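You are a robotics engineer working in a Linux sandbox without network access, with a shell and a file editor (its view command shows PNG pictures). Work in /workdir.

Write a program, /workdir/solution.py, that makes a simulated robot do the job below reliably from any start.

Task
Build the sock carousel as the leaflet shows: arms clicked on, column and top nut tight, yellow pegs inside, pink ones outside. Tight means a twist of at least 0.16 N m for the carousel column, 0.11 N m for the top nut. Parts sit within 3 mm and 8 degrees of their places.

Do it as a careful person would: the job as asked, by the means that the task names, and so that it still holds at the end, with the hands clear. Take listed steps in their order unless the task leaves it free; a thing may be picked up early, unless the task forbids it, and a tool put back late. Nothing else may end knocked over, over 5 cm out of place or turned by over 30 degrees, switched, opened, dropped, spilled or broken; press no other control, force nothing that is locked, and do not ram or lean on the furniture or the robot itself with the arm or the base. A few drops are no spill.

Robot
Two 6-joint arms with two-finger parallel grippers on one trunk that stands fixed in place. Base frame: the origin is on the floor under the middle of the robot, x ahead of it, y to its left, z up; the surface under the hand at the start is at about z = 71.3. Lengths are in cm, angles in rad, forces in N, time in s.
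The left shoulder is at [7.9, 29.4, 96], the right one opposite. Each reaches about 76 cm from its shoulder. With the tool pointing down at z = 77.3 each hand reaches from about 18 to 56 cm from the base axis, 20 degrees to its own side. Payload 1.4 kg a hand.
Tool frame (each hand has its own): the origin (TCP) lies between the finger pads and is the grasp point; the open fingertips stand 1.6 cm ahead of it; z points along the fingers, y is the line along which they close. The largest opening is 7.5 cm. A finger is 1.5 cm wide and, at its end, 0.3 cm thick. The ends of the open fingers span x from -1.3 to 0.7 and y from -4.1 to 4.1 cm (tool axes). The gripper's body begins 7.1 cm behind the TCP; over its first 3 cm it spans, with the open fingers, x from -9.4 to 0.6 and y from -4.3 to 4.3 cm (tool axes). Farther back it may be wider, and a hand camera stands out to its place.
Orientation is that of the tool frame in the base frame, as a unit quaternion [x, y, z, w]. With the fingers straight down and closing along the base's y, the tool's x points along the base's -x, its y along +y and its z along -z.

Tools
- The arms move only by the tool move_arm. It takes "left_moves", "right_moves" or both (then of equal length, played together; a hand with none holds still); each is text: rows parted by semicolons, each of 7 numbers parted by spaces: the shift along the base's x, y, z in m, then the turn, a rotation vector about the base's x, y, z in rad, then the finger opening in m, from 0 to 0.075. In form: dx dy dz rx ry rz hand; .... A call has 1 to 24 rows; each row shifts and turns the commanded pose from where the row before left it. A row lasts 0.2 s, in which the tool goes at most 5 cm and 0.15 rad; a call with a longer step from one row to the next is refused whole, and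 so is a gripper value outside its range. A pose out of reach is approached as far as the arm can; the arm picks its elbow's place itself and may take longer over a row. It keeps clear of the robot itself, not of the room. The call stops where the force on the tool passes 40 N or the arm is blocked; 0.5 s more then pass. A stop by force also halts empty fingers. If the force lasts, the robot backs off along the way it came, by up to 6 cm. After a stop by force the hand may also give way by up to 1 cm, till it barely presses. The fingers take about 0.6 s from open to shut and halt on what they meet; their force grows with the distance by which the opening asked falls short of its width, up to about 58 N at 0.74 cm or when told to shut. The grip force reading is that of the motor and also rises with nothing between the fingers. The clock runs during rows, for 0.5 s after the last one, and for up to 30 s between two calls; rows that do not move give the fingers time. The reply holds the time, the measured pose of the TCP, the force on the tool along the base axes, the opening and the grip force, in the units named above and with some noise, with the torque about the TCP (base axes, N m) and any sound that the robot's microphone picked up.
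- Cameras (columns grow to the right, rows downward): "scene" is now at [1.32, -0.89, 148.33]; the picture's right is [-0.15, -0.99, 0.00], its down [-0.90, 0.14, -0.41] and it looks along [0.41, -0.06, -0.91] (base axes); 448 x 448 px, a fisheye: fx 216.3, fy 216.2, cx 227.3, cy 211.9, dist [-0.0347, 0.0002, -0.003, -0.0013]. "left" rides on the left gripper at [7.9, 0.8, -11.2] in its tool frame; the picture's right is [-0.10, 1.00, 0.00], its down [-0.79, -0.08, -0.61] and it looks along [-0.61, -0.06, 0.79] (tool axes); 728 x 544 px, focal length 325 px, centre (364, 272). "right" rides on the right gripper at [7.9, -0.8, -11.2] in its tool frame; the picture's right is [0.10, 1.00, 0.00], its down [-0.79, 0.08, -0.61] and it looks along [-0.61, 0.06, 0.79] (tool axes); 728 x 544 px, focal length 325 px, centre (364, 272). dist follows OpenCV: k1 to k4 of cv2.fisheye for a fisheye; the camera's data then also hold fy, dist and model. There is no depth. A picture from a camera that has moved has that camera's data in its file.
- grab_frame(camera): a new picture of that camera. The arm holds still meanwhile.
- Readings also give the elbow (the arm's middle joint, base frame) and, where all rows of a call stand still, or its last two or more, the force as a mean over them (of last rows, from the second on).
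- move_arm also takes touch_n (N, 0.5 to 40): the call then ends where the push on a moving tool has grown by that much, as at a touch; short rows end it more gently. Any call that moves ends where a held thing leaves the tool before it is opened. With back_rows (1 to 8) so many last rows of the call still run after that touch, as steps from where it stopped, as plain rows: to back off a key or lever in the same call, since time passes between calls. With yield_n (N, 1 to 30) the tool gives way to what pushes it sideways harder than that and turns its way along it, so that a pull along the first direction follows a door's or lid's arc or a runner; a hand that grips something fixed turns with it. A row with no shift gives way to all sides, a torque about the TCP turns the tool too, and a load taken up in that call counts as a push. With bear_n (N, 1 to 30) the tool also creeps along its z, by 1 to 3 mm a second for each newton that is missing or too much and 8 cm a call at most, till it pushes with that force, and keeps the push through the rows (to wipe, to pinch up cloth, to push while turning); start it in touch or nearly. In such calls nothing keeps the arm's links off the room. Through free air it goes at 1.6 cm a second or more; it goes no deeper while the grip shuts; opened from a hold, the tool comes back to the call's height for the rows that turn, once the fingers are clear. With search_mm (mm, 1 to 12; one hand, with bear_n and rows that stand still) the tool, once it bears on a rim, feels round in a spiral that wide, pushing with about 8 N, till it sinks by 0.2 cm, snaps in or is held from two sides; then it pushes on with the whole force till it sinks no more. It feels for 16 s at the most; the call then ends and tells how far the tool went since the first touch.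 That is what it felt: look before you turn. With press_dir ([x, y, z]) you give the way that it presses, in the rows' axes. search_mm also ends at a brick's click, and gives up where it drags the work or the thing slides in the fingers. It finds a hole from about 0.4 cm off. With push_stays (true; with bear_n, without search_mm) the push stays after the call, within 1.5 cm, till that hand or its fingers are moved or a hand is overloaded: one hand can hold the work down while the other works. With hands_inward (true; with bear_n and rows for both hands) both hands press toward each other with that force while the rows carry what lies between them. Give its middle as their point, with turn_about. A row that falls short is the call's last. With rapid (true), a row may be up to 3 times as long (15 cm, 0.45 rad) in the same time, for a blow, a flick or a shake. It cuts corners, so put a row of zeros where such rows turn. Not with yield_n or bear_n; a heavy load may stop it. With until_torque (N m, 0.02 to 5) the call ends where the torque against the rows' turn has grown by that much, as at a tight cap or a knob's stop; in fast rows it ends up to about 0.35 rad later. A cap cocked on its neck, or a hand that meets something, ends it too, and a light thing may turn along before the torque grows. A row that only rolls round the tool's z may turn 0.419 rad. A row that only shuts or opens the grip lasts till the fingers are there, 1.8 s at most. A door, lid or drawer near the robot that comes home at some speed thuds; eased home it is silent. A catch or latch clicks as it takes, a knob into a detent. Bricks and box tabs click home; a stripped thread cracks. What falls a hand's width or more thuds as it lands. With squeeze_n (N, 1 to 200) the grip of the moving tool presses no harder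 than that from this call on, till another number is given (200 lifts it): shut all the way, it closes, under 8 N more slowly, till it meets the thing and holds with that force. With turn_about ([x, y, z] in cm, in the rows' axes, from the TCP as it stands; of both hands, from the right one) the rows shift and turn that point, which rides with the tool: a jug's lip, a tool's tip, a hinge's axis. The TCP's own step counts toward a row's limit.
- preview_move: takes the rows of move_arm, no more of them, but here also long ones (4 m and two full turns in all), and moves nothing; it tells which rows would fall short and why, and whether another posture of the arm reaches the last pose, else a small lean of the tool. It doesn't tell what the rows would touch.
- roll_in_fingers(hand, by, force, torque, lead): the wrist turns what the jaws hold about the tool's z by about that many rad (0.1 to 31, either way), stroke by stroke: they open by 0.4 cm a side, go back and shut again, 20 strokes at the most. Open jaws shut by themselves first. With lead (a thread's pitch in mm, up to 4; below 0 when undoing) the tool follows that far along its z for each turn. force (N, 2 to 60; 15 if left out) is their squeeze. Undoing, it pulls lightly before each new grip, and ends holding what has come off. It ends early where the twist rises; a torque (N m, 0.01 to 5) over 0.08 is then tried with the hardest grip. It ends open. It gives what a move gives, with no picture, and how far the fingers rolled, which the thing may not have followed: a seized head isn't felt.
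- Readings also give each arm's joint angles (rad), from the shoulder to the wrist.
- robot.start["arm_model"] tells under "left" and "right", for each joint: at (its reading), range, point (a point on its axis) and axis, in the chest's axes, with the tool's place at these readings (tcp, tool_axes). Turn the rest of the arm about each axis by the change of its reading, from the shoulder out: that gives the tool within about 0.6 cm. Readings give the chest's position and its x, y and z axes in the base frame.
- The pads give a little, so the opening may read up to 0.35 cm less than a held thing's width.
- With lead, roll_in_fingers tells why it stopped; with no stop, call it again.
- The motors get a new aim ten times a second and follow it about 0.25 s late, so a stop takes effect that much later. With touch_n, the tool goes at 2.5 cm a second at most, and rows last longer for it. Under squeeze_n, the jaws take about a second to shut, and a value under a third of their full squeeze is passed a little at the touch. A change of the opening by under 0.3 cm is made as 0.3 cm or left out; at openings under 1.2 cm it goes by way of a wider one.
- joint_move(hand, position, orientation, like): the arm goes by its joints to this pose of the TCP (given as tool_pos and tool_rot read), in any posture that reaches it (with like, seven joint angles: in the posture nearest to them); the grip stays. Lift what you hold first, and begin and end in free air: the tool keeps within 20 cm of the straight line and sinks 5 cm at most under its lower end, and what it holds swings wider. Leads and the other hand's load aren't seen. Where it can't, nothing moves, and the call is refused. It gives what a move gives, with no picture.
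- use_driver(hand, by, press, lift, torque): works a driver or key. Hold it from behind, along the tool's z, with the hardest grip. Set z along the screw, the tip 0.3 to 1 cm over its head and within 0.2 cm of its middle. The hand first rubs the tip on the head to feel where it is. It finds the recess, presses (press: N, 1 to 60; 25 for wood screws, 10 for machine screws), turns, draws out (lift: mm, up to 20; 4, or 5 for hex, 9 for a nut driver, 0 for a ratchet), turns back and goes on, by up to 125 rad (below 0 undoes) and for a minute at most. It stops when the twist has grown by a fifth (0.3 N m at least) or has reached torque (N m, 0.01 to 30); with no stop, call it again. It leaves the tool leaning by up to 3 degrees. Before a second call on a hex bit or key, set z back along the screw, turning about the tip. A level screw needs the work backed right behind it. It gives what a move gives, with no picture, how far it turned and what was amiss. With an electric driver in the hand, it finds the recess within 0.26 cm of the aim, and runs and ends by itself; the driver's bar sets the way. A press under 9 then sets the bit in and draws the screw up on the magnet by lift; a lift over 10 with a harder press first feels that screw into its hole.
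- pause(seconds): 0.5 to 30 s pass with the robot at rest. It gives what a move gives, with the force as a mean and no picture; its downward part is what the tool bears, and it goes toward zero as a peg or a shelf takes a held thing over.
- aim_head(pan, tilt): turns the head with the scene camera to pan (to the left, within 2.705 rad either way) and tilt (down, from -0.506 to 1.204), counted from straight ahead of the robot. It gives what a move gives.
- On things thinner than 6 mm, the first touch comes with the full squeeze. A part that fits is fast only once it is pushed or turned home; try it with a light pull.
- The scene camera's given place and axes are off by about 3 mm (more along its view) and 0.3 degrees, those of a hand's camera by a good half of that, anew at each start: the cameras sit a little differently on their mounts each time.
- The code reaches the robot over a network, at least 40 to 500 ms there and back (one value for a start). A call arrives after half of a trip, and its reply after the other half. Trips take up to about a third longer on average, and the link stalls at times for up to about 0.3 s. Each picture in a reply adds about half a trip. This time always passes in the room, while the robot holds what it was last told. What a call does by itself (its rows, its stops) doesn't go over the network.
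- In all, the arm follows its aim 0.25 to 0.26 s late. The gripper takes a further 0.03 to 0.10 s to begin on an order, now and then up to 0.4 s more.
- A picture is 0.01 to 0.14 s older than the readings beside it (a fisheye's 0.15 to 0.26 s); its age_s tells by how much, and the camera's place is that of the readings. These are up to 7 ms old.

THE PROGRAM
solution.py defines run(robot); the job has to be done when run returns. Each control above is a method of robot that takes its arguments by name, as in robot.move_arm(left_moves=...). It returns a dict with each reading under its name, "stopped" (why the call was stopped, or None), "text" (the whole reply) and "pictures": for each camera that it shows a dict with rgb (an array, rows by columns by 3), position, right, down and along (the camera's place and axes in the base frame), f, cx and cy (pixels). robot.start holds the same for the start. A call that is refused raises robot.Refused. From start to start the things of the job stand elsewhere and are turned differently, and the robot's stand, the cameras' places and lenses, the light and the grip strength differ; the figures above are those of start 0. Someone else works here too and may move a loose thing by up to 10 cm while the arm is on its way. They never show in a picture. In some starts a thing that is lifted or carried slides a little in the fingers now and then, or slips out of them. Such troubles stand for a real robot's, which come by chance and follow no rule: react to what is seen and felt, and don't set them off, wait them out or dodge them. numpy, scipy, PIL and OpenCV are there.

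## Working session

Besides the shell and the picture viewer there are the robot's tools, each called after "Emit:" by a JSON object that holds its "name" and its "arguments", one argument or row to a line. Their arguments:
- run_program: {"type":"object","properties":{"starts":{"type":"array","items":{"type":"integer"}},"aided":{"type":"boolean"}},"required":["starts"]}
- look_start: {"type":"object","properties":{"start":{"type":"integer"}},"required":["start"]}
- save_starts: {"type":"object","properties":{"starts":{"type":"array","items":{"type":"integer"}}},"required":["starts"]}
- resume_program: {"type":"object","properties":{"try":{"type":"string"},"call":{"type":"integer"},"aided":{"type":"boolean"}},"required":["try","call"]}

Start 0 reads:
time_s: 0.0
left_tool_pos: [33.81, 20.41, 97.71]
left_tool_rot: [0.004, 1.0, -0.001, 0.0]
left_wrist_force: [-1.0, 0.5, -0.8]
left_torque: [-0.02, -0.01, -0.04]
left_gripper_width: 7.51
left_grip_force: 0.1
left_joint angles: [0.29, 0.244, 0.0, 1.562, 1.335, 1.569, 0.283]
left_elbow: [13.99, 27.61, 121.61]
right_tool_pos: [27.87, -43.47, 97.58]
right_tool_rot: [0.004, 1.0, 0.003, -0.006]
right_wrist_force: [0.4, -0.1, 0.2]
right_torque: [-0.01, 0.0, 0.02]
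right_gripper_width: 7.51
right_grip_force: 0.1
right_joint angles: [-0.475, 0.101, 0.0, 1.738, 1.316, 1.573, -0.466]
right_elbow: [10.11, -32.1, 122.32]
chest position: [0.01, 0.01, 95.99]
chest axes: [[1.0, 0.0, 0.0], [0.0, 1.0, 0.0], [0.0, 0.0, 1.0]]
head pan, tilt: [-0.15, 1.147]
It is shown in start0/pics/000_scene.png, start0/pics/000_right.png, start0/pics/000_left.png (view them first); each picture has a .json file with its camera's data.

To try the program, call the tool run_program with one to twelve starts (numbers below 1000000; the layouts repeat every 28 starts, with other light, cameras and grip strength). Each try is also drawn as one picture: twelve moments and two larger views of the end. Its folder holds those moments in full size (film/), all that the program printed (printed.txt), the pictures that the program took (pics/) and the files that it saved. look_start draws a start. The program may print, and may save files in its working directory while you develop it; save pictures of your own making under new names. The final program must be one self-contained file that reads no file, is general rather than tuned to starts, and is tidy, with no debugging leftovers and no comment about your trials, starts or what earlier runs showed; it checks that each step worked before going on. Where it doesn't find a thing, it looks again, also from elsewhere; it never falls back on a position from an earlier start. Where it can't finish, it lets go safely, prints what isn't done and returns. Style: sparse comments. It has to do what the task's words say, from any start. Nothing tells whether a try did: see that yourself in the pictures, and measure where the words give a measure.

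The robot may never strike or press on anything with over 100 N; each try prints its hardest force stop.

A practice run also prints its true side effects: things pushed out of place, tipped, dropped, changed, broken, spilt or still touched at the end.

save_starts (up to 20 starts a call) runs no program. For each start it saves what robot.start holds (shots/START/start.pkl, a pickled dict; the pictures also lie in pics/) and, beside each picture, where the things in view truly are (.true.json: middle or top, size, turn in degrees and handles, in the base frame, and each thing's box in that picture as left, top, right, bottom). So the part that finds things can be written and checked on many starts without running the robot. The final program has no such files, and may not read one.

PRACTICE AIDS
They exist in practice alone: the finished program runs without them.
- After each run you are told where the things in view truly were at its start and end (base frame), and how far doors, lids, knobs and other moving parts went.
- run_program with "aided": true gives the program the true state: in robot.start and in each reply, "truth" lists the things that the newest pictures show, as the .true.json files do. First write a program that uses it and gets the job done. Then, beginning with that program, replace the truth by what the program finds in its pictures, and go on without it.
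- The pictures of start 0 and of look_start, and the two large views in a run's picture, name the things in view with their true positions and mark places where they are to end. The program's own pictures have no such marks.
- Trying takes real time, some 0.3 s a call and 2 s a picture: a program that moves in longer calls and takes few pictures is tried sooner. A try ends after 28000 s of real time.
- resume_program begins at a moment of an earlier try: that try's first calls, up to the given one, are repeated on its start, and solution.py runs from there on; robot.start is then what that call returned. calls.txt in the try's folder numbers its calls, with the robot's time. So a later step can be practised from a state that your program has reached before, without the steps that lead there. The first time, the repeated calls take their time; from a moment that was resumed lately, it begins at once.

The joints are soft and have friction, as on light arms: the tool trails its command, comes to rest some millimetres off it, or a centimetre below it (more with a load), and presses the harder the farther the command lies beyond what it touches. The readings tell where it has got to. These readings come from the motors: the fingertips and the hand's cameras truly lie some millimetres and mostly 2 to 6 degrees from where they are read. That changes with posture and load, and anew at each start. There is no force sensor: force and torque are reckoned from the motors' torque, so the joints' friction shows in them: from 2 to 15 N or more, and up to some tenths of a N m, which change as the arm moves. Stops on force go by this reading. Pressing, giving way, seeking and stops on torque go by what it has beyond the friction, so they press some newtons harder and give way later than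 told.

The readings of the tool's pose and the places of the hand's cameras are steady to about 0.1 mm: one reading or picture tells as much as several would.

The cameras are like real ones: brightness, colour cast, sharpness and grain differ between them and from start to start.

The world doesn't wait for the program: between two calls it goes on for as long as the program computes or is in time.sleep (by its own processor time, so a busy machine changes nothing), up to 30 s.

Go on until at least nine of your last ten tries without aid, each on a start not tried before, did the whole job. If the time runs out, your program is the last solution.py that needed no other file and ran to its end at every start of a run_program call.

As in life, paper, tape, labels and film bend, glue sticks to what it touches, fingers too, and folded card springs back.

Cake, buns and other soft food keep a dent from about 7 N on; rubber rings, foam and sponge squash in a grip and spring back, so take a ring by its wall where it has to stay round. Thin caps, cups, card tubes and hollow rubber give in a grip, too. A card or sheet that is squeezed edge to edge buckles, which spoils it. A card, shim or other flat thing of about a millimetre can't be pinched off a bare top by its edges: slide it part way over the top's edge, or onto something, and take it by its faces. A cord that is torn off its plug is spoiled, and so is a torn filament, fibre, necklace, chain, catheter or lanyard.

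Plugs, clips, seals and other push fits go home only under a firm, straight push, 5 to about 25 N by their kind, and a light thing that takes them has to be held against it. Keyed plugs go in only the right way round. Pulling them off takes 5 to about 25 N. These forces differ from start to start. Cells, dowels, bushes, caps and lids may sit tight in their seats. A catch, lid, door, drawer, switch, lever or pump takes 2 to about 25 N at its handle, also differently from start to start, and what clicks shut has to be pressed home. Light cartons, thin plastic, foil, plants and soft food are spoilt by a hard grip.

```bash
cd /workdir; ls -laR . | head -50; for f in start0/pics/*.json; do echo $f; cat $f; echo; done; nproc; free -g; python3 -c "import numpy, scipy, cv2, PIL; print(numpy.__version__, scipy.__version__, cv2.__version__, PIL.__version__)"; python3 --version
```

```text
.:
total 16
drwxr-xr-x  4 agent agent 4096 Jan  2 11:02 .
drwxr-xr-x 22 root  root  4096 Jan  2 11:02 ..
drwxr-xr-x  2 agent agent 4096 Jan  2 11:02 pics
drwxr-xr-x  3 agent agent 4096 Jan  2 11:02 start0

./pics:
total 8
drwxr-xr-x 2 agent agent 4096 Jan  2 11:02 .
drwxr-xr-x 4 agent agent 4096 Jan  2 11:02 ..

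./start0:
total 12
drwxr-xr-x 3 agent agent 4096 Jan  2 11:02 .
drwxr-xr-x 4 agent agent 4096 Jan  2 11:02 ..
drwxr-xr-x 2 agent agent 4096 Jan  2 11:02 pics

./start0/pics:
total 1420
drwxr-xr-x 2 agent agent   4096 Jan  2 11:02 .
drwxr-xr-x 3 agent agent   4096 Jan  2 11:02 ..
-rw-r--r-- 1 agent agent    198 Jan  1  1970 000_left.json
-rw-r--r-- 1 agent agent 587163 Jan  1  1970 000_left.png
-rw-r--r-- 1 agent agent    195 Jan  1  1970 000_right.json
-rw-r--r-- 1 agent agent 587044 Jan  1  1970 000_right.png
-rw-r--r-- 1 agent agent    273 Jan  1  1970 000_scene.json
-rw-r--r-- 1 agent agent 251125 Jan  1  1970 000_scene.png
start0/pics/000_left.json
{"position": [25.94, 21.24, 109.02], "right": [0.1044, 0.9945, -0.0023], "down": [0.7862, -0.0811, 0.6127], "along": [0.6091, -0.0658, -0.7903], "f": 325.3, "cx": 364.0, "cy": 272.0, "age_s": 0.098}
start0/pics/000_right.json
{"position": [20.12, -44.29, 109.01], "right": [-0.0871, 0.9962, 0.0059], "down": [0.7958, 0.066, 0.602], "along": [0.5992, 0.0572, -0.7984], "f": 325.3, "cx": 364.0, "cy": 272.0, "age_s": 0.103}
start0/pics/000_scene.json
{"position": [1.32, -0.89, 148.33], "right": [-0.1496, -0.9888, 0.0], "down": [-0.9008, 0.1363, -0.4123], "along": [0.4076, -0.0617, -0.9111], "f": 216.3, "cx": 227.3, "cy": 211.9, "fy": 216.2, "dist": [-0.0347, 0.0002, -0.003, -0.0013], "model": "fisheye", "age_s": 0.203}
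2
               total        used        free      shared  buff/cache   available
Mem:               3           0           3           0           0           3
Swap:              0           0           0
2.3.5 1.16.1 4.12.0 12.3.0
Python 3.13.15
```

View /workdir/start0/pics/000_scene.png

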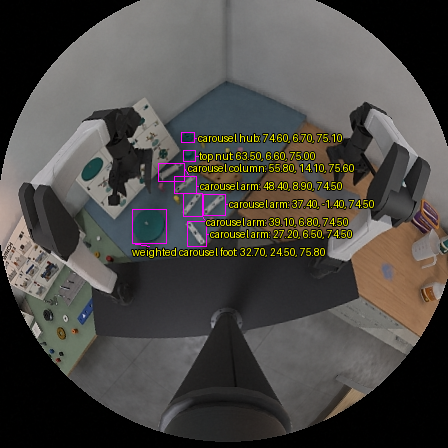

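View /workdir/start0/pics/000_right.png

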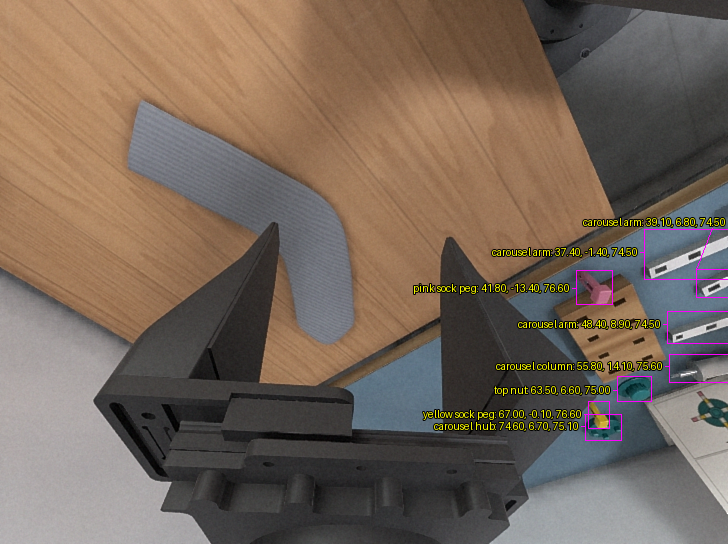

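View /workdir/start0/pics/000_left.png

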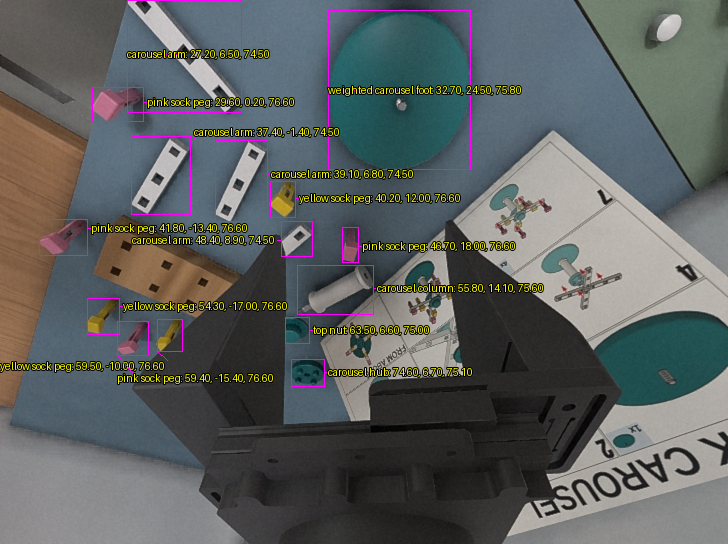

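Emit:
{"name": "save_starts", "arguments": {
  "starts": [0,1,2,3,4,5,6,7,8,9,10,11,12,13,14,15,16,17,18,19]
}}

```text
shots/0: start.pkl, pics/000_scene.true.json, pics/000_right.true.json, pics/000_left.true.json
shots/1: start.pkl, pics/000_scene.true.json, pics/000_right.true.json, pics/000_left.true.json
shots/2: start.pkl, pics/000_scene.true.json, pics/000_right.true.json, pics/000_left.true.json
shots/3: start.pkl, pics/000_scene.true.json, pics/000_right.true.json, pics/000_left.true.json
shots/4: start.pkl, pics/000_scene.true.json, pics/000_right.true.json, pics/000_left.true.json
shots/5: start.pkl, pics/000_scene.true.json, pics/000_right.true.json, pics/000_left.true.json
shots/6: start.pkl, pics/000_scene.true.json, pics/000_right.true.json, pics/000_left.true.json
shots/7: start.pkl, pics/000_scene.true.json, pics/000_right.true.json, pics/000_left.true.json
shots/8: start.pkl, pics/000_scene.true.json, pics/000_right.true.json, pics/000_left.true.json
shots/9: start.pkl, pics/000_scene.true.json, pics/000_right.true.json, pics/000_left.true.json
shots/10: start.pkl, pics/000_scene.true.json, pics/000_right.true.json, pics/000_left.true.json
shots/11: start.pkl, pics/000_scene.true.json, pics/000_right.true.json, pics/000_left.true.json
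shots/12: start.pkl, pics/000_scene.true.json, pics/000_right.true.json, pics/000_left.true.json
shots/13: start.pkl, pics/000_scene.true.json, pics/000_right.true.json, pics/000_left.true.json
shots/14: start.pkl, pics/000_scene.true.json, pics/000_right.true.json, pics/000_left.true.json
shots/15: start.pkl, pics/000_scene.true.json, pics/000_right.true.json, pics/000_left.true.json
shots/16: start.pkl, pics/000_scene.true.json, pics/000_right.true.json, pics/000_left.true.json
shots/17: start.pkl, pics/000_scene.true.json, pics/000_right.true.json, pics/000_left.true.json
shots/18: start.pkl, pics/000_scene.true.json, pics/000_right.true.json, pics/000_left.true.json
shots/19: start.pkl, pics/000_scene.true.json, pics/000_right.true.json, pics/000_left.true.json
```

Emit:
{"name": "look_start", "arguments": {
  "start": 1
}}

```text
time_s: 0.0
left_tool_pos: [27.06, 2.47, 95.86]
left_tool_rot: [0.007, 1.0, 0.0, 0.004]
left_wrist_force: [-0.9, 0.2, 0.4]
left_torque: [0.02, -0.03, -0.02]
left_gripper_width: 7.5
left_grip_force: 0.1
left_joint angles: [0.827, 0.396, 0.0, 1.431, 1.307, 1.576, 0.813]
left_elbow: [14.31, 21.0, 120.29]
right_tool_pos: [34.75, -33.34, 95.65]
right_tool_rot: [-0.01, 1.0, 0.006, 0.0]
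right_wrist_force: [0.5, 0.8, -0.7]
right_torque: [0.01, -0.04, -0.02]
right_gripper_width: 7.5
right_grip_force: 0.1
right_joint angles: [-0.103, 0.237, 0.0, 1.653, 1.253, 1.559, -0.122]
right_elbow: [14.1, -30.8, 121.72]
chest position: [-0.0, 0.02, 95.99]
chest axes: [[1.0, 0.0, 0.0], [0.0, 1.0, 0.0], [0.0, 0.0, 1.0]]
head pan, tilt: [-0.548, 0.874]
pictures: runs/002_start1/pics/000_scene.png, runs/002_start1/pics/000_right.png, runs/002_start1/pics/000_left.png
```

```bash
cd /workdir; ls -la shots/0 shots/0/pics; cat shots/0/pics/000_scene.true.json; echo; cat shots/0/pics/000_left.true.json; echo; python3 -c "
import pickle
d=pickle.load(open('shots/0/start.pkl','rb'))
for k,v in d.items():
    if k=='pictures':
        for c,p in v.items(): print(c,{kk:(vv if kk!='rgb' else vv.shape) for kk,vv in p.items()})
    else: print(k,repr(v))
"
```

```text
shots/0:
total 2928
drwxr-xr-x  3 agent agent    4096 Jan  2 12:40 .
drwxr-xr-x 22 agent agent    4096 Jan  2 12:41 ..
drwxr-xr-x  2 agent agent    4096 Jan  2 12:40 pics
-rw-r--r--  1 agent agent 2983159 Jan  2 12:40 start.pkl

shots/0/pics:
total 1460
drwxr-xr-x 2 agent agent   4096 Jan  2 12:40 .
drwxr-xr-x 3 agent agent   4096 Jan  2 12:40 ..
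-rw-r--r-- 1 agent agent    198 Jan  1  1970 000_left.json
-rw-r--r-- 1 agent agent 589377 Jan  1  1970 000_left.png
-rw-r--r-- 1 agent agent   2623 Jan  1  1970 000_left.true.json
-rw-r--r-- 1 agent agent    195 Jan  1  1970 000_right.json
-rw-r--r-- 1 agent agent 615703 Jan  1  1970 000_right.png
-rw-r--r-- 1 agent agent   2428 Jan  1  1970 000_right.true.json
-rw-r--r-- 1 agent agent    273 Jan  1  1970 000_scene.json
-rw-r--r-- 1 agent agent 251523 Jan  1  1970 000_scene.png
-rw-r--r-- 1 agent agent   2428 Jan  1  1970 000_scene.true.json
{"time_s": 0.0, "things": [{"name": "weighted carousel foot", "centre": [32.7, 24.5, 75.8], "size": [13.2, 13.2, 3.6], "yaw": -36.0, "tilt": 0, "foot_top_z": [74.0, 77.6], "box": [132, 209, 166, 243]}, {"name": "carousel hub", "centre": [74.6, 6.7, 75.1], "size": [5.8, 5.8, 2.1], "yaw": 25.0, "tilt": 0, "foot_top_z": [74.0, 76.1], "box": [181, 132, 194, 142]}, {"name": "carousel arm", "centre": [37.4, -1.4, 74.5], "size": [9.8, 1.8, 1.0], "yaw": -51.0, "tilt": 0, "foot_top_z": [74.0, 75.0], "box": [203, 194, 225, 215]}, {"name": "carousel arm", "centre": [27.2, 6.5, 74.5], "size": [9.8, 1.8, 1.0], "yaw": 29.0, "tilt": 0, "foot_top_z": [74.0, 75.0], "box": [187, 221, 206, 246]}, {"name": "carousel arm", "centre": [39.1, 6.8, 74.5], "size": [9.8, 1.8, 1.0], "yaw": -41.0, "tilt": 0, "foot_top_z": [74.0, 75.0], "box": [183, 193, 202, 216]}, {"name": "carousel arm", "centre": [48.4, 8.9, 74.5], "size": [9.8, 1.8, 1.0], "yaw": 126.0, "tilt": 0, "foot_top_z": [74.0, 75.0], "box": [174, 176, 196, 193]}, {"name": "yellow sock peg", "centre": [67.0, -0.1, 76.6], "size": [2.0, 1.4, 5.3], "yaw": -161.0, "tilt": 0, "foot_top_z": [74.0, 79.3]}, {"name": "yellow sock peg", "centre": [54.3, -17.0, 76.6], "size": [2.0, 1.4, 5.3], "yaw": 150.0, "tilt":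 0, "foot_top_z": [74.0, 79.3]}, {"name": "yellow sock peg", "centre": [40.2, 12.0, 76.6], "size": [2.0, 1.4, 5.3], "yaw": 37.0, "tilt": 0, "foot_top_z": [74.0, 79.3]}, {"name": "yellow sock peg", "centre": [59.5, -10.0, 76.6], "size": [2.0, 1.4, 5.3], "yaw": 171.0, "tilt": 0, "foot_top_z": [74.0, 79.3]}, {"name": "pink sock peg", "centre": [46.7, 18.0, 76.6], "size": [2.0, 1.4, 5.3], "yaw": -21.0, "tilt": 0, "foot_top_z": [74.0, 79.3]}, {"name": "pink sock peg", "centre": [59.4, -15.4, 76.6], "size": [2.0, 1.4, 5.3], "yaw": -81.0, "tilt": 0, "foot_top_z": [74.0, 79.3]}, {"name": "pink sock peg", "centre": [41.8, -13.4, 76.6], "size": [2.0, 1.4, 5.3], "yaw": -169.0, "tilt": 0, "foot_top_z": [74.0, 79.3]}, {"name": "pink sock peg", "centre": [29.6, 0.2, 76.6], "size": [2.0, 1.4, 5.3], "yaw": 124.0, "tilt": 0, "foot_top_z": [74.0, 79.3]}, {"name": "carousel column", "centre": [55.8, 14.1, 75.6], "size": [3.4, 3.4, 11.9], "yaw": -61.0, "tilt": 91, "foot_top_z": [73.9, 77.4], "box": [158, 163, 184, 181]}, {"name": "top nut", "centre": [63.5, 6.6, 75.0], "size": [5.2, 5.2, 2.0], "yaw": 138.0, "tilt": 0, "foot_top_z": [74.0, 76.0], "box": [183, 150, 195, 161]}]}
{"time_s": 0.0, "things": [{"name": "weighted carousel foot", "centre": [32.7, 24.5, 75.8], "size": [13.2, 13.2, 3.6], "yaw": -36.0, "tilt": 0, "foot_top_z": [74.0, 77.6], "box": [328, 10, 470, 169]}, {"name": "carousel hub", "centre": [74.6, 6.7, 75.1], "size": [5.8, 5.8, 2.1], "yaw": 25.0, "tilt": 0, "foot_top_z": [74.0, 76.1], "box": [291, 359, 324, 386]}, {"name": "carousel arm", "centre": [37.4, -1.4, 74.5], "size": [9.8, 1.8, 1.0], "yaw": -51.0, "tilt": 0, "foot_top_z": [74.0, 75.0], "box": [131, 136, 190, 214]}, {"name": "carousel arm", "centre": [27.2, 6.5, 74.5], "size": [9.8, 1.8, 1.0], "yaw": 29.0, "tilt": 0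, "foot_top_z": [74.0, 75.0], "box": [127, 0, 241, 112]}, {"name": "carousel arm", "centre": [39.1, 6.8, 74.5], "size": [9.8, 1.8, 1.0], "yaw": -41.0, "tilt": 0, "foot_top_z": [74.0, 75.0], "box": [215, 140, 267, 221]}, {"name": "carousel arm", "centre": [48.4, 8.9, 74.5], "size": [9.8, 1.8, 1.0], "yaw": 126.0, "tilt": 0, "foot_top_z": [74.0, 75.0], "box": [281, 221, 312, 256]}, {"name": "yellow sock peg", "centre": [67.0, -0.1, 76.6], "size": [2.0, 1.4, 5.3], "yaw": -161.0, "tilt": 0, "foot_top_z": [74.0, 79.3]}, {"name": "yellow sock peg", "centre": [54.3, -17.0, 76.6], "size": [2.0, 1.4, 5.3], "yaw": 150.0, "tilt": 0, "foot_top_z": [74.0, 79.3], "box": [87, 298, 119, 334]}, {"name": "yellow sock peg", "centre": [40.2, 12.0, 76.6], "size": [2.0, 1.4, 5.3], "yaw": 37.0, "tilt": 0, "foot_top_z": [74.0, 79.3], "box": [270, 181, 295, 217]}, {"name": "yellow sock peg", "centre": [59.5, -10.0, 76.6], "size": [2.0, 1.4, 5.3], "yaw": 171.0, "tilt": 0, "foot_top_z": [74.0, 79.3], "box": [157, 319, 182, 351]}, {"name": "pink sock peg", "centre": [46.7, 18.0, 76.6], "size": [2.0, 1.4, 5.3], "yaw": -21.0, "tilt": 0, "foot_top_z": [74.0, 79.3], "box": [342, 227, 358, 262]}, {"name": "pink sock peg", "centre": [59.4, -15.4, 76.6], "size": [2.0, 1.4, 5.3], "yaw": -81.0, "tilt": 0, "foot_top_z": [74.0, 79.3], "box": [117, 321, 148, 355]}, {"name": "pink sock peg", "centre": [41.8, -13.4, 76.6], "size": [2.0, 1.4, 5.3], "yaw": -169.0, "tilt": 0, "foot_top_z": [74.0, 79.3], "box": [39, 219, 87, 255]}, {"name": "pink sock peg", "centre": [29.6, 0.2, 76.6], "size": [2.0, 1.4, 5.3], "yaw": 124.0, "tilt": 0, "foot_top_z": [74.0, 79.3], "box": [92, 87, 143, 121]}, {"name": "carousel column", "centre": [55.8, 14.1, 75.6], "size": [3.4, 3.4, 11.9], "yaw": -61.0, "tilt": 91, "foot_top_z": [73.9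, 77.4], "box": [297, 265, 373, 314]}, {"name": "top nut", "centre": [63.5, 6.6, 75.0], "size": [5.2, 5.2, 2.0], "yaw": 138.0, "tilt": 0, "foot_top_z": [74.0, 76.0], "box": [285, 317, 309, 343]}]}
stopped None
text 'time_s: 0.0\nleft_tool_pos: [33.81, 20.41, 97.71]\nleft_tool_rot: [0.004, 1.0, -0.001, 0.0]\nleft_wrist_force: [-1.0, 0.5, -0.8]\nleft_torque: [-0.02, -0.01, -0.04]\nleft_gripper_width: 7.51\nleft_grip_force: 0.1\nleft_joint angles: [0.29, 0.244, 0.0, 1.562, 1.335, 1.569, 0.283]\nleft_elbow: [13.99, 27.61, 121.61]\nright_tool_pos: [27.87, -43.47, 97.58]\nright_tool_rot: [0.004, 1.0, 0.003, -0.006]\nright_wrist_force: [0.4, -0.1, 0.2]\nright_torque: [-0.01, 0.0, 0.02]\nright_gripper_width: 7.51\nright_grip_force: 0.1\nright_joint angles: [-0.475, 0.101, 0.0, 1.738, 1.316, 1.573, -0.466]\nright_elbow: [10.11, -32.1, 122.32]\nchest position: [0.01, 0.01, 95.99]\nchest axes: [[1.0, 0.0, 0.0], [0.0, 1.0, 0.0], [0.0, 0.0, 1.0]]\nhead pan, tilt: [-0.15, 1.147]'
time_s 0.0
left_tool_pos [33.81, 20.41, 97.71]
left_tool_rot [0.004, 1.0, -0.001, 0.0]
left_wrist_force [-1.0, 0.5, -0.8]
left_torque [-0.02, -0.01, -0.04]
left_gripper_width 7.51
left_grip_force 0.1
left_joint angles [0.29, 0.244, 0.0, 1.562, 1.335, 1.569, 0.283]
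left_elbow [13.99, 27.61, 121.61]
right_tool_pos [27.87, -43.47, 97.58]
right_tool_rot [0.004, 1.0, 0.003, -0.006]
right_wrist_force [0.4, -0.1, 0.2]
right_torque [-0.01, 0.0, 0.02]
right_gripper_width 7.51
right_grip_force 0.1
right_joint angles [-0.475, 0.101, 0.0, 1.738, 1.316, 1.573, -0.466]
right_elbow [10.11, -32.1, 122.32]
chest position [0.01, 0.01, 95.99]
chest axes [[1.0, 0.0, 0.0], [0.0, 1.0, 0.0], [0.0, 0.0, 1.0]]
head pan, tilt [-0.15, 1.147]
scene {'position': array([  1.32,  -0.89, 148.33]), 'right': array([-0.1496, -0.9888,  0.    ]), 'down': array([-0.9008,  0.1363, -0.4123]), 'along': array([ 0.4076, -0.0617, -0.9111]), 'f': 216.3, 'cx': 227.3, 'cy': 211.9, 'fy': 216.2, 'dist': array([-0.0347,  0.0002, -0.003 , -0.0013]), 'model': 'fisheye', 'age_s': 0.203, 'rgb': (448, 448, 3)}
right {'position': array([ 20.12, -44.29, 109.01]), 'right': array([-0.0871,  0.9962,  0.0059]), 'down': array([0.7958, 0.066 , 0.602 ]), 'along': array([ 0.5992,  0.0572, -0.7984]), 'f': 325.3, 'cx': 364.0, 'cy': 272.0, 'age_s': 0.103, 'rgb': (544, 728, 3)}
left {'position': array([ 25.94,  21.24, 109.02]), 'right': array([ 0.1044,  0.9945, -0.0023]), 'down': array([ 0.7862, -0.0811,  0.6127]), 'along': array([ 0.6091, -0.0658, -0.7903]), 'f': 325.3, 'cx': 364.0, 'cy': 272.0, 'age_s': 0.098, 'rgb': (544, 728, 3)}
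arm_model {'left': {'at': [0.28938, 0.24417, 0.0, 1.56137, 1.33518, 1.5694, 0.28292], 'range': [[-2.58309, 3.01942], [-1.53589, 2.05949], [0.0, 0.0], [0.03491, 3.05433], [-1.53589, 1.53589], [0.03491, 3.10669], [-2.05949, 2.05949]], 'point': [[6.0, 30.0, -4.09], [7.92, 29.43, 0.0], [7.92, 29.43, 0.0], [14.03, 27.61, 25.62], [38.21, 20.41, 25.76], [42.0, 19.28, 18.36], [38.22, 20.4, 14.83]], 'axis': [[0.0, 0.0, -1.0], [0.2853, 0.9584, 0.0], [0.0, 0.0, 0.0], [0.2853, 0.9584, 0.0], [0.2853, 0.9584, 0.0], [0.9584, -0.2853, 0.001], [-0.0006, 0.0016, 1.0]], 'slides': [False, False, False, False, False, False, False], 'tcp': [33.82, 20.41, 1.72], 'tool_axes': [[-1.0, 0.0064, -0.0006], [0.0064, 1.0, -0.0016], [0.0006, -0.0016, -1.0]]}, 'right': {'at': [-0.4749, 0.10053, 0.0, 1.73905, 1.31598, 1.57167, -0.4653], 'range': [[-2.58309, 3.01942], [-1.53589, 2.05949], [0.0, 0.0], [0.03491, 3.05433], [-1.53589, 1.53589], [0.03491, 3.10669], [-2.05949, 2.05949]], 'point': [[6.0, -30.0, -4.09], [7.78, -30.91, 0.0], [7.78, -30.91, 0.0], [10.14, -32.12, 26.27], [32.56, -43.65, 25.55], [35.98, -45.41, 18.09], [32.42, -43.59, 14.62]], 'axis': [[0.0, 0.0, 1.0], [0.4572, 0.8894, 0.0], [0.0, 0.0, 0.0], [0.4572, 0.8894, 0.0], [0.4572, 0.8894, 0.0], [-0.8893, 0.4571, 0.0138], [-0.0127, 0.0055, -0.9999]], 'slides': [False, False, False, False, False, False, False], 'tcp': [27.86, -43.47, 1.58], 'tool_axes': [[-0.9999, 0.0095, 0.0128], [0.0096, 0.9999, 0.0054], [-0.0127, 0.0055, -0.9999]]}}
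```

View /workdir/runs/002_start1/pics/000_scene.png

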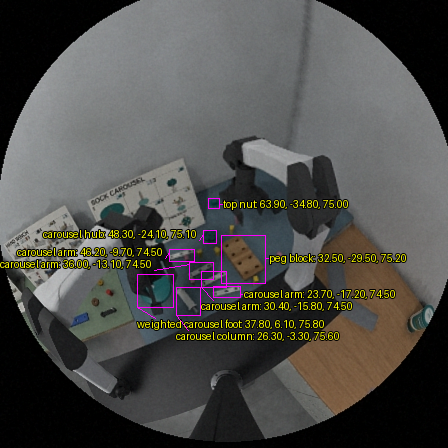

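View /workdir/runs/002_start1/pics/000_left.png

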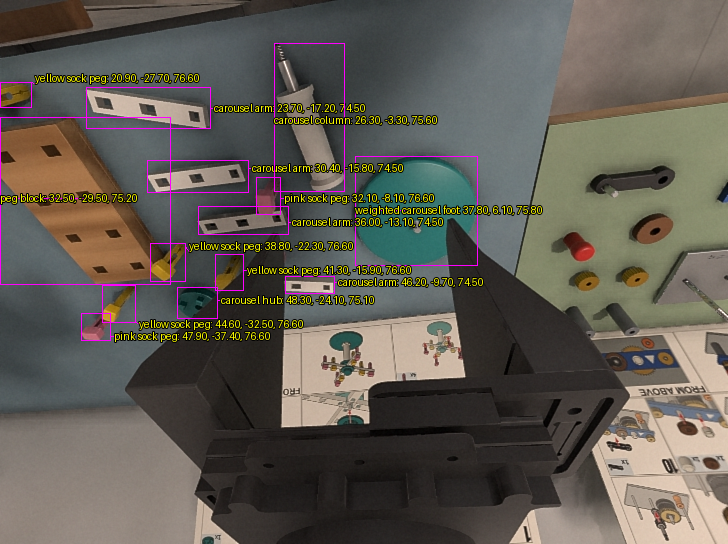

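View /workdir/runs/002_start1/pics/000_right.png

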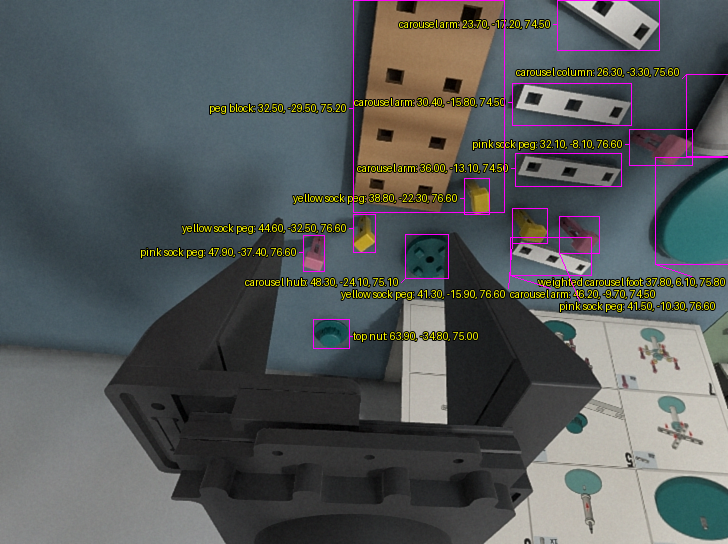

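Emit:
{"name": "save_starts", "arguments": {
  "starts": [20,21,22,23,24,25,26,27,28,29,30,31]
}}

```text
shots/20: start.pkl, pics/000_scene.true.json, pics/000_right.true.json, pics/000_left.true.json
shots/21: start.pkl, pics/000_scene.true.json, pics/000_right.true.json, pics/000_left.true.json
shots/22: start.pkl, pics/000_scene.true.json, pics/000_right.true.json, pics/000_left.true.json
shots/23: start.pkl, pics/000_scene.true.json, pics/000_right.true.json, pics/000_left.true.json
shots/24: start.pkl, pics/000_scene.true.json, pics/000_right.true.json, pics/000_left.true.json
shots/25: start.pkl, pics/000_scene.true.json, pics/000_right.true.json, pics/000_left.true.json
shots/26: start.pkl, pics/000_scene.true.json, pics/000_right.true.json, pics/000_left.true.json
shots/27: start.pkl, pics/000_scene.true.json, pics/000_right.true.json, pics/000_left.true.json
shots/28: start.pkl, pics/000_scene.true.json, pics/000_right.true.json, pics/000_left.true.json
shots/29: start.pkl, pics/000_scene.true.json, pics/000_right.true.json, pics/000_left.true.json
shots/30: start.pkl, pics/000_scene.true.json, pics/000_right.true.json, pics/000_left.true.json
shots/31: start.pkl, pics/000_scene.true.json, pics/000_right.true.json, pics/000_left.true.json
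```

```bash
cd /workdir; mkdir -p dev; cat > dev/survey.py <<'E'
import json,pickle,numpy as np,cv2,glob
ims=[]
for s in range(28):
    d=pickle.load(open(f'shots/{s}/start.pkl','rb'))
    im=d['pictures']['scene']['rgb'][...,::-1].copy()
    cv2.putText(im,str(s),(5,25),0,0.9,(0,255,255),2)
    ims.append(im)
for k in range(3):
    sub=ims[k*12:(k+1)*12]
    while len(sub)<12: sub.append(np.zeros_like(ims[0]))
    cv2.imwrite(f'dev/survey{k}.png',np.vstack([np.hstack(sub[i*4:i*4+4]) for i in range(3)]))
E
sleep 1; ls shots
```

```text
0
1
10
11
12
13
14
15
16
17
18
19
2
20
21
22
23
24
25
26
27
28
29
3
30
31
4
5
6
7
8
9
```

```bash
cd /workdir; python3 dev/survey.py; cat > dev/lay.py <<'E'
import json,pickle,numpy as np
for s in range(32):
    T={}
    for c in ['scene','left','right']:
        for t in json.load(open(f'shots/{s}/pics/000_{c}.true.json'))['things']:
            T[(t['name'],tuple(t['centre']))]=t
    d=pickle.load(open(f'shots/{s}/start.pkl','rb'))
    print('start',s,'L',d['left_tool_pos'],'R',d['right_tool_pos'],'head',d['head pan, tilt'],'chest',d['chest position'])
    for t in sorted(T.values(),key=lambda t:t['name']):
        c=np.array(t['centre'])
        dl=np.hypot(c[0]-6,c[1]-30);dr=np.hypot(c[0]-6,c[1]+30)
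        if s<4 or t['name'] not in('carousel arm','yellow sock peg','pink sock peg') or t['tilt']!=0:
            print('   ',t['name'],t['centre'],t['size'],t['yaw'],t['tilt'],t['foot_top_z'],'dl %.0f dr %.0f'%(dl,dr), {k:v for k,v in t.items() if k not in('name','centre','size','yaw','tilt','foot_top_z','box')})
E
python3 dev/lay.py
```

```text
start 0 L [33.81, 20.41, 97.71] R [27.87, -43.47, 97.58] head [-0.15, 1.147] chest [0.01, 0.01, 95.99]
    carousel arm [37.4, -1.4, 74.5] [9.8, 1.8, 1.0] -51.0 0 [74.0, 75.0] dl 44 dr 42 {}
    carousel arm [27.2, 6.5, 74.5] [9.8, 1.8, 1.0] 29.0 0 [74.0, 75.0] dl 32 dr 42 {}
    carousel arm [39.1, 6.8, 74.5] [9.8, 1.8, 1.0] -41.0 0 [74.0, 75.0] dl 40 dr 49 {}
    carousel arm [48.4, 8.9, 74.5] [9.8, 1.8, 1.0] 126.0 0 [74.0, 75.0] dl 47 dr 58 {}
    carousel column [55.8, 14.1, 75.6] [3.4, 3.4, 11.9] -61.0 91 [73.9, 77.4] dl 52 dr 67 {}
    carousel hub [74.6, 6.7, 75.1] [5.8, 5.8, 2.1] 25.0 0 [74.0, 76.1] dl 72 dr 78 {}
    pink sock peg [46.7, 18.0, 76.6] [2.0, 1.4, 5.3] -21.0 0 [74.0, 79.3] dl 42 dr 63 {}
    pink sock peg [59.4, -15.4, 76.6] [2.0, 1.4, 5.3] -81.0 0 [74.0, 79.3] dl 70 dr 55 {}
    pink sock peg [41.8, -13.4, 76.6] [2.0, 1.4, 5.3] -169.0 0 [74.0, 79.3] dl 56 dr 39 {}
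    pink sock peg [29.6, 0.2, 76.6] [2.0, 1.4, 5.3] 124.0 0 [74.0, 79.3] dl 38 dr 38 {}
    top nut [63.5, 6.6, 75.0] [5.2, 5.2, 2.0] 138.0 0 [74.0, 76.0] dl 62 dr 68 {}
    weighted carousel foot [32.7, 24.5, 75.8] [13.2, 13.2, 3.6] -36.0 0 [74.0, 77.6] dl 27 dr 61 {}
    yellow sock peg [67.0, -0.1, 76.6] [2.0, 1.4, 5.3] -161.0 0 [74.0, 79.3] dl 68 dr 68 {}
    yellow sock peg [54.3, -17.0, 76.6] [2.0, 1.4, 5.3] 150.0 0 [74.0, 79.3] dl 67 dr 50 {}
    yellow sock peg [40.2, 12.0, 76.6] [2.0, 1.4, 5.3] 37.0 0 [74.0, 79.3] dl 39 dr 54 {}
    yellow sock peg [59.5, -10.0, 76.6] [2.0, 1.4, 5.3] 171.0 0 [74.0, 79.3] dl 67 dr 57 {}
start 1 L [27.06, 2.47, 95.86] R [34.75, -33.34, 95.65] head [-0.548, 0.874] chest [-0.0, 0.02, 95.99]
    carousel arm [23.7, -17.2, 74.5] [9.8, 1.8, 1.0] -106.0 0 [74.0, 75.0] dl 50 dr 22 {}
    carousel arm [30.4, -15.8, 74.5] [9.8, 1.8, 1.0] -90.0 0 [74.0, 75.0] dl 52 dr 28 {}
    carousel arm [36.0, -13.1, 74.5] [9.8, 1.8, 1.0] -89.0 0 [74.0, 75.0] dl 53 dr 34 {}
    carousel arm [46.2, -9.7, 74.5] [9.8, 1.8, 1.0] -100.0 0 [74.0, 75.0] dl 56 dr 45 {}
    carousel column [26.3, -3.3, 75.6] [3.4, 3.4, 11.9] -171.0 91 [73.9, 77.4] dl 39 dr 34 {}
    carousel hub [48.3, -24.1, 75.1] [5.8, 5.8, 2.1] -125.0 0 [74.0, 76.1] dl 69 dr 43 {}
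    peg block [32.5, -29.5, 75.2] [9.0, 18.0, 2.4] -90.0 0 [74.0, 76.4] dl 65 dr 27 {}
    pink sock peg [32.1, -8.1, 76.6] [2.0, 1.4, 5.3] 170.0 0 [74.0, 79.3] dl 46 dr 34 {}
    pink sock peg [41.5, -10.3, 76.6] [2.0, 1.4, 5.3] 174.0 0 [74.0, 79.3] dl 54 dr 41 {}
    pink sock peg [47.9, -37.4, 76.6] [2.0, 1.4, 5.3] -103.0 0 [74.0, 79.3] dl 79 dr 43 {}
    top nut [63.9, -34.8, 75.0] [5.2, 5.2, 2.0] -179.0 0 [74.0, 76.0] dl 87 dr 58 {}
    weighted carousel foot [37.8, 6.1, 75.8] [13.2, 13.2, 3.6] -91.0 0 [74.0, 77.6] dl 40 dr 48 {}
    yellow sock peg [44.6, -32.5, 76.6] [2.0, 1.4, 5.3] 139.0 0 [74.0, 79.3] dl 73 dr 39 {}
    yellow sock peg [20.9, -27.7, 76.6] [2.0, 1.4, 5.3] 162.0 0 [74.0, 79.3] dl 60 dr 15 {}
    yellow sock peg [41.3, -15.9, 76.6] [2.0, 1.4, 5.3] 88.0 0 [74.0, 79.3] dl 58 dr 38 {}
    yellow sock peg [38.8, -22.3, 76.6] [2.0, 1.4, 5.3] 23.0 0 [74.0, 79.3] dl 62 dr 34 {}
start 2 L [30.85, 12.11, 95.73] R [29.37, -15.56, 101.22] head [-0.279, 1.201] chest [-0.0, -0.01, 96.0]
    carousel arm [33.2, -7.7, 74.5] [9.8, 1.8, 1.0] 118.0 0 [74.0, 75.0] dl 46 dr 35 {}
    carousel arm [38.7, -3.7, 74.5] [9.8, 1.8, 1.0] 114.0 0 [74.0, 75.0] dl 47 dr 42 {}
    carousel arm [43.9, 0.0, 74.5] [9.8, 1.8, 1.0] -42.0 0 [74.0, 75.0] dl 48 dr 48 {}
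    carousel arm [44.2, 5.4, 74.5] [9.8, 1.8, 1.0] -43.0 0 [74.0, 75.0] dl 45 dr 52 {}
    carousel column [43.2, 19.7, 75.6] [3.4, 3.4, 11.9] -53.0 91 [73.9, 77.4] dl 39 dr 62 {}
    carousel hub [68.2, -13.9, 75.1] [5.8, 5.8, 2.1] 139.0 0 [74.0, 76.1] dl 76 dr 64 {}
    pink sock peg [46.9, -22.4, 76.6] [2.0, 1.4, 5.3] -145.0 0 [74.0, 79.3] dl 66 dr 42 {}
    pink sock peg [55.9, 1.8, 76.6] [2.0, 1.4, 5.3] -89.0 0 [74.0, 79.3] dl 57 dr 59 {}
    pink sock peg [62.7, -22.4, 76.6] [2.0, 1.4, 5.3] 139.0 0 [74.0, 79.3] dl 77 dr 57 {}
    pink sock peg [58.4, -25.0, 76.6] [2.0, 1.4, 5.3] -119.0 0 [74.0, 79.3] dl 76 dr 53 {}
    top nut [66.2, -1.9, 75.0] [5.2, 5.2, 2.0] 133.0 0 [74.0, 76.0] dl 68 dr 66 {}
    weighted carousel foot [28.6, 16.6, 75.8] [13.2, 13.2, 3.6] -42.0 0 [74.0, 77.6] dl 26 dr 52 {}
    yellow sock peg [39.6, -12.7, 76.6] [2.0, 1.4, 5.3] 122.0 0 [74.0, 79.3] dl 54 dr 38 {}
    yellow sock peg [52.8, 4.4, 76.6] [2.0, 1.4, 5.3] 142.0 0 [74.0, 79.3] dl 53 dr 58 {}
    yellow sock peg [60.3, -16.3, 76.6] [2.0, 1.4, 5.3] -68.0 0 [74.0, 79.3] dl 71 dr 56 {}
    yellow sock peg [56.6, -20.5, 76.6] [2.0, 1.4, 5.3] 108.0 0 [74.0, 79.3] dl 71 dr 51 {}
start 3 L [26.63, -4.16, 95.91] R [29.84, -43.0, 95.65] head [-0.532, 1.201] chest [-0.01, -0.01, 95.99]
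    carousel arm [25.4, -28.1, 74.5] [9.8, 1.8, 1.0] 110.0 0 [74.0, 75.0] dl 61 dr 19 {}
    carousel arm [32.2, -57.6, 74.5] [9.8, 1.8, 1.0] -91.0 0 [74.0, 75.0] dl 91 dr 38 {}
    carousel arm [31.1, -29.3, 74.5] [9.8, 1.8, 1.0] 85.0 0 [74.0, 75.0] dl 64 dr 25 {}
    carousel arm [38.1, -24.1, 74.5] [9.8, 1.8, 1.0] -109.0 0 [74.0, 75.0] dl 63 dr 33 {}
    carousel column [46.5, -23.1, 75.6] [3.4, 3.4, 11.9] -70.0 91 [73.9, 77.4] dl 67 dr 41 {}
    carousel hub [48.7, -39.9, 75.1] [5.8, 5.8, 2.1] -78.0 0 [74.0, 76.1] dl 82 dr 44 {}
    pink sock peg [23.5, -10.8, 76.6] [2.0, 1.4, 5.3] -46.0 0 [74.0, 79.3] dl 44 dr 26 {}
    pink sock peg [25.7, -36.5, 76.6] [2.0, 1.4, 5.3] -15.0 0 [74.0, 79.3] dl 69 dr 21 {}
    pink sock peg [39.5, -57.9, 76.6] [2.0, 1.4, 5.3] -105.0 0 [74.0, 79.3] dl 94 dr 44 {}
    pink sock peg [29.4, -37.3, 76.6] [2.0, 1.4, 5.3] 99.0 0 [74.0, 79.3] dl 71 dr 25 {}
    top nut [56.3, -51.8, 75.0] [5.2, 5.2, 2.0] 84.0 0 [74.0, 76.0] dl 96 dr 55 {}
    weighted carousel foot [37.8, -7.3, 75.8] [13.2, 13.2, 3.6] -91.0 0 [74.0, 77.6] dl 49 dr 39 {}
    yellow sock peg [31.2, -17.4, 76.6] [2.0, 1.4, 5.3] 65.0 0 [74.0, 79.3] dl 54 dr 28 {}
    yellow sock peg [45.9, -47.3, 76.6] [2.0, 1.4, 5.3] -33.0 0 [74.0, 79.3] dl 87 dr 43 {}
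    yellow sock peg [49.2, -9.0, 76.6] [2.0, 1.4, 5.3] 147.0 0 [74.0, 79.3] dl 58 dr 48 {}
    yellow sock peg [37.0, -33.6, 76.6] [2.0, 1.4, 5.3] -3.0 0 [74.0, 79.3] dl 71 dr 31 {}
start 4 L [29.21, 16.16, 102.1] R [26.43, -45.59, 95.46] head [0.173, 0.867] chest [0.0, -0.02, 95.99]
    carousel column [42.1, 22.9, 75.6] [3.4, 3.4, 11.9] 93.0 91 [73.9, 77.4] dl 37 dr 64 {}
    carousel hub [48.3, 14.9, 75.1] [5.8, 5.8, 2.1] -132.0 0 [74.0, 76.1] dl 45 dr 62 {}Traceback (most recent call last):
  File "/workdir/dev/lay.py", line 13, in <module>
    print('   ',t['name'],t['centre'],t['size'],t['yaw'],t['tilt'],t['foot_top_z'],'dl %.0f dr %.0f'%(dl,dr), {k:v for k,v in t.items() if k not in('name','centre','size','yaw','tilt','foot_top_z','box')})
                                      ~^^^^^^^^
KeyError: 'size'
```

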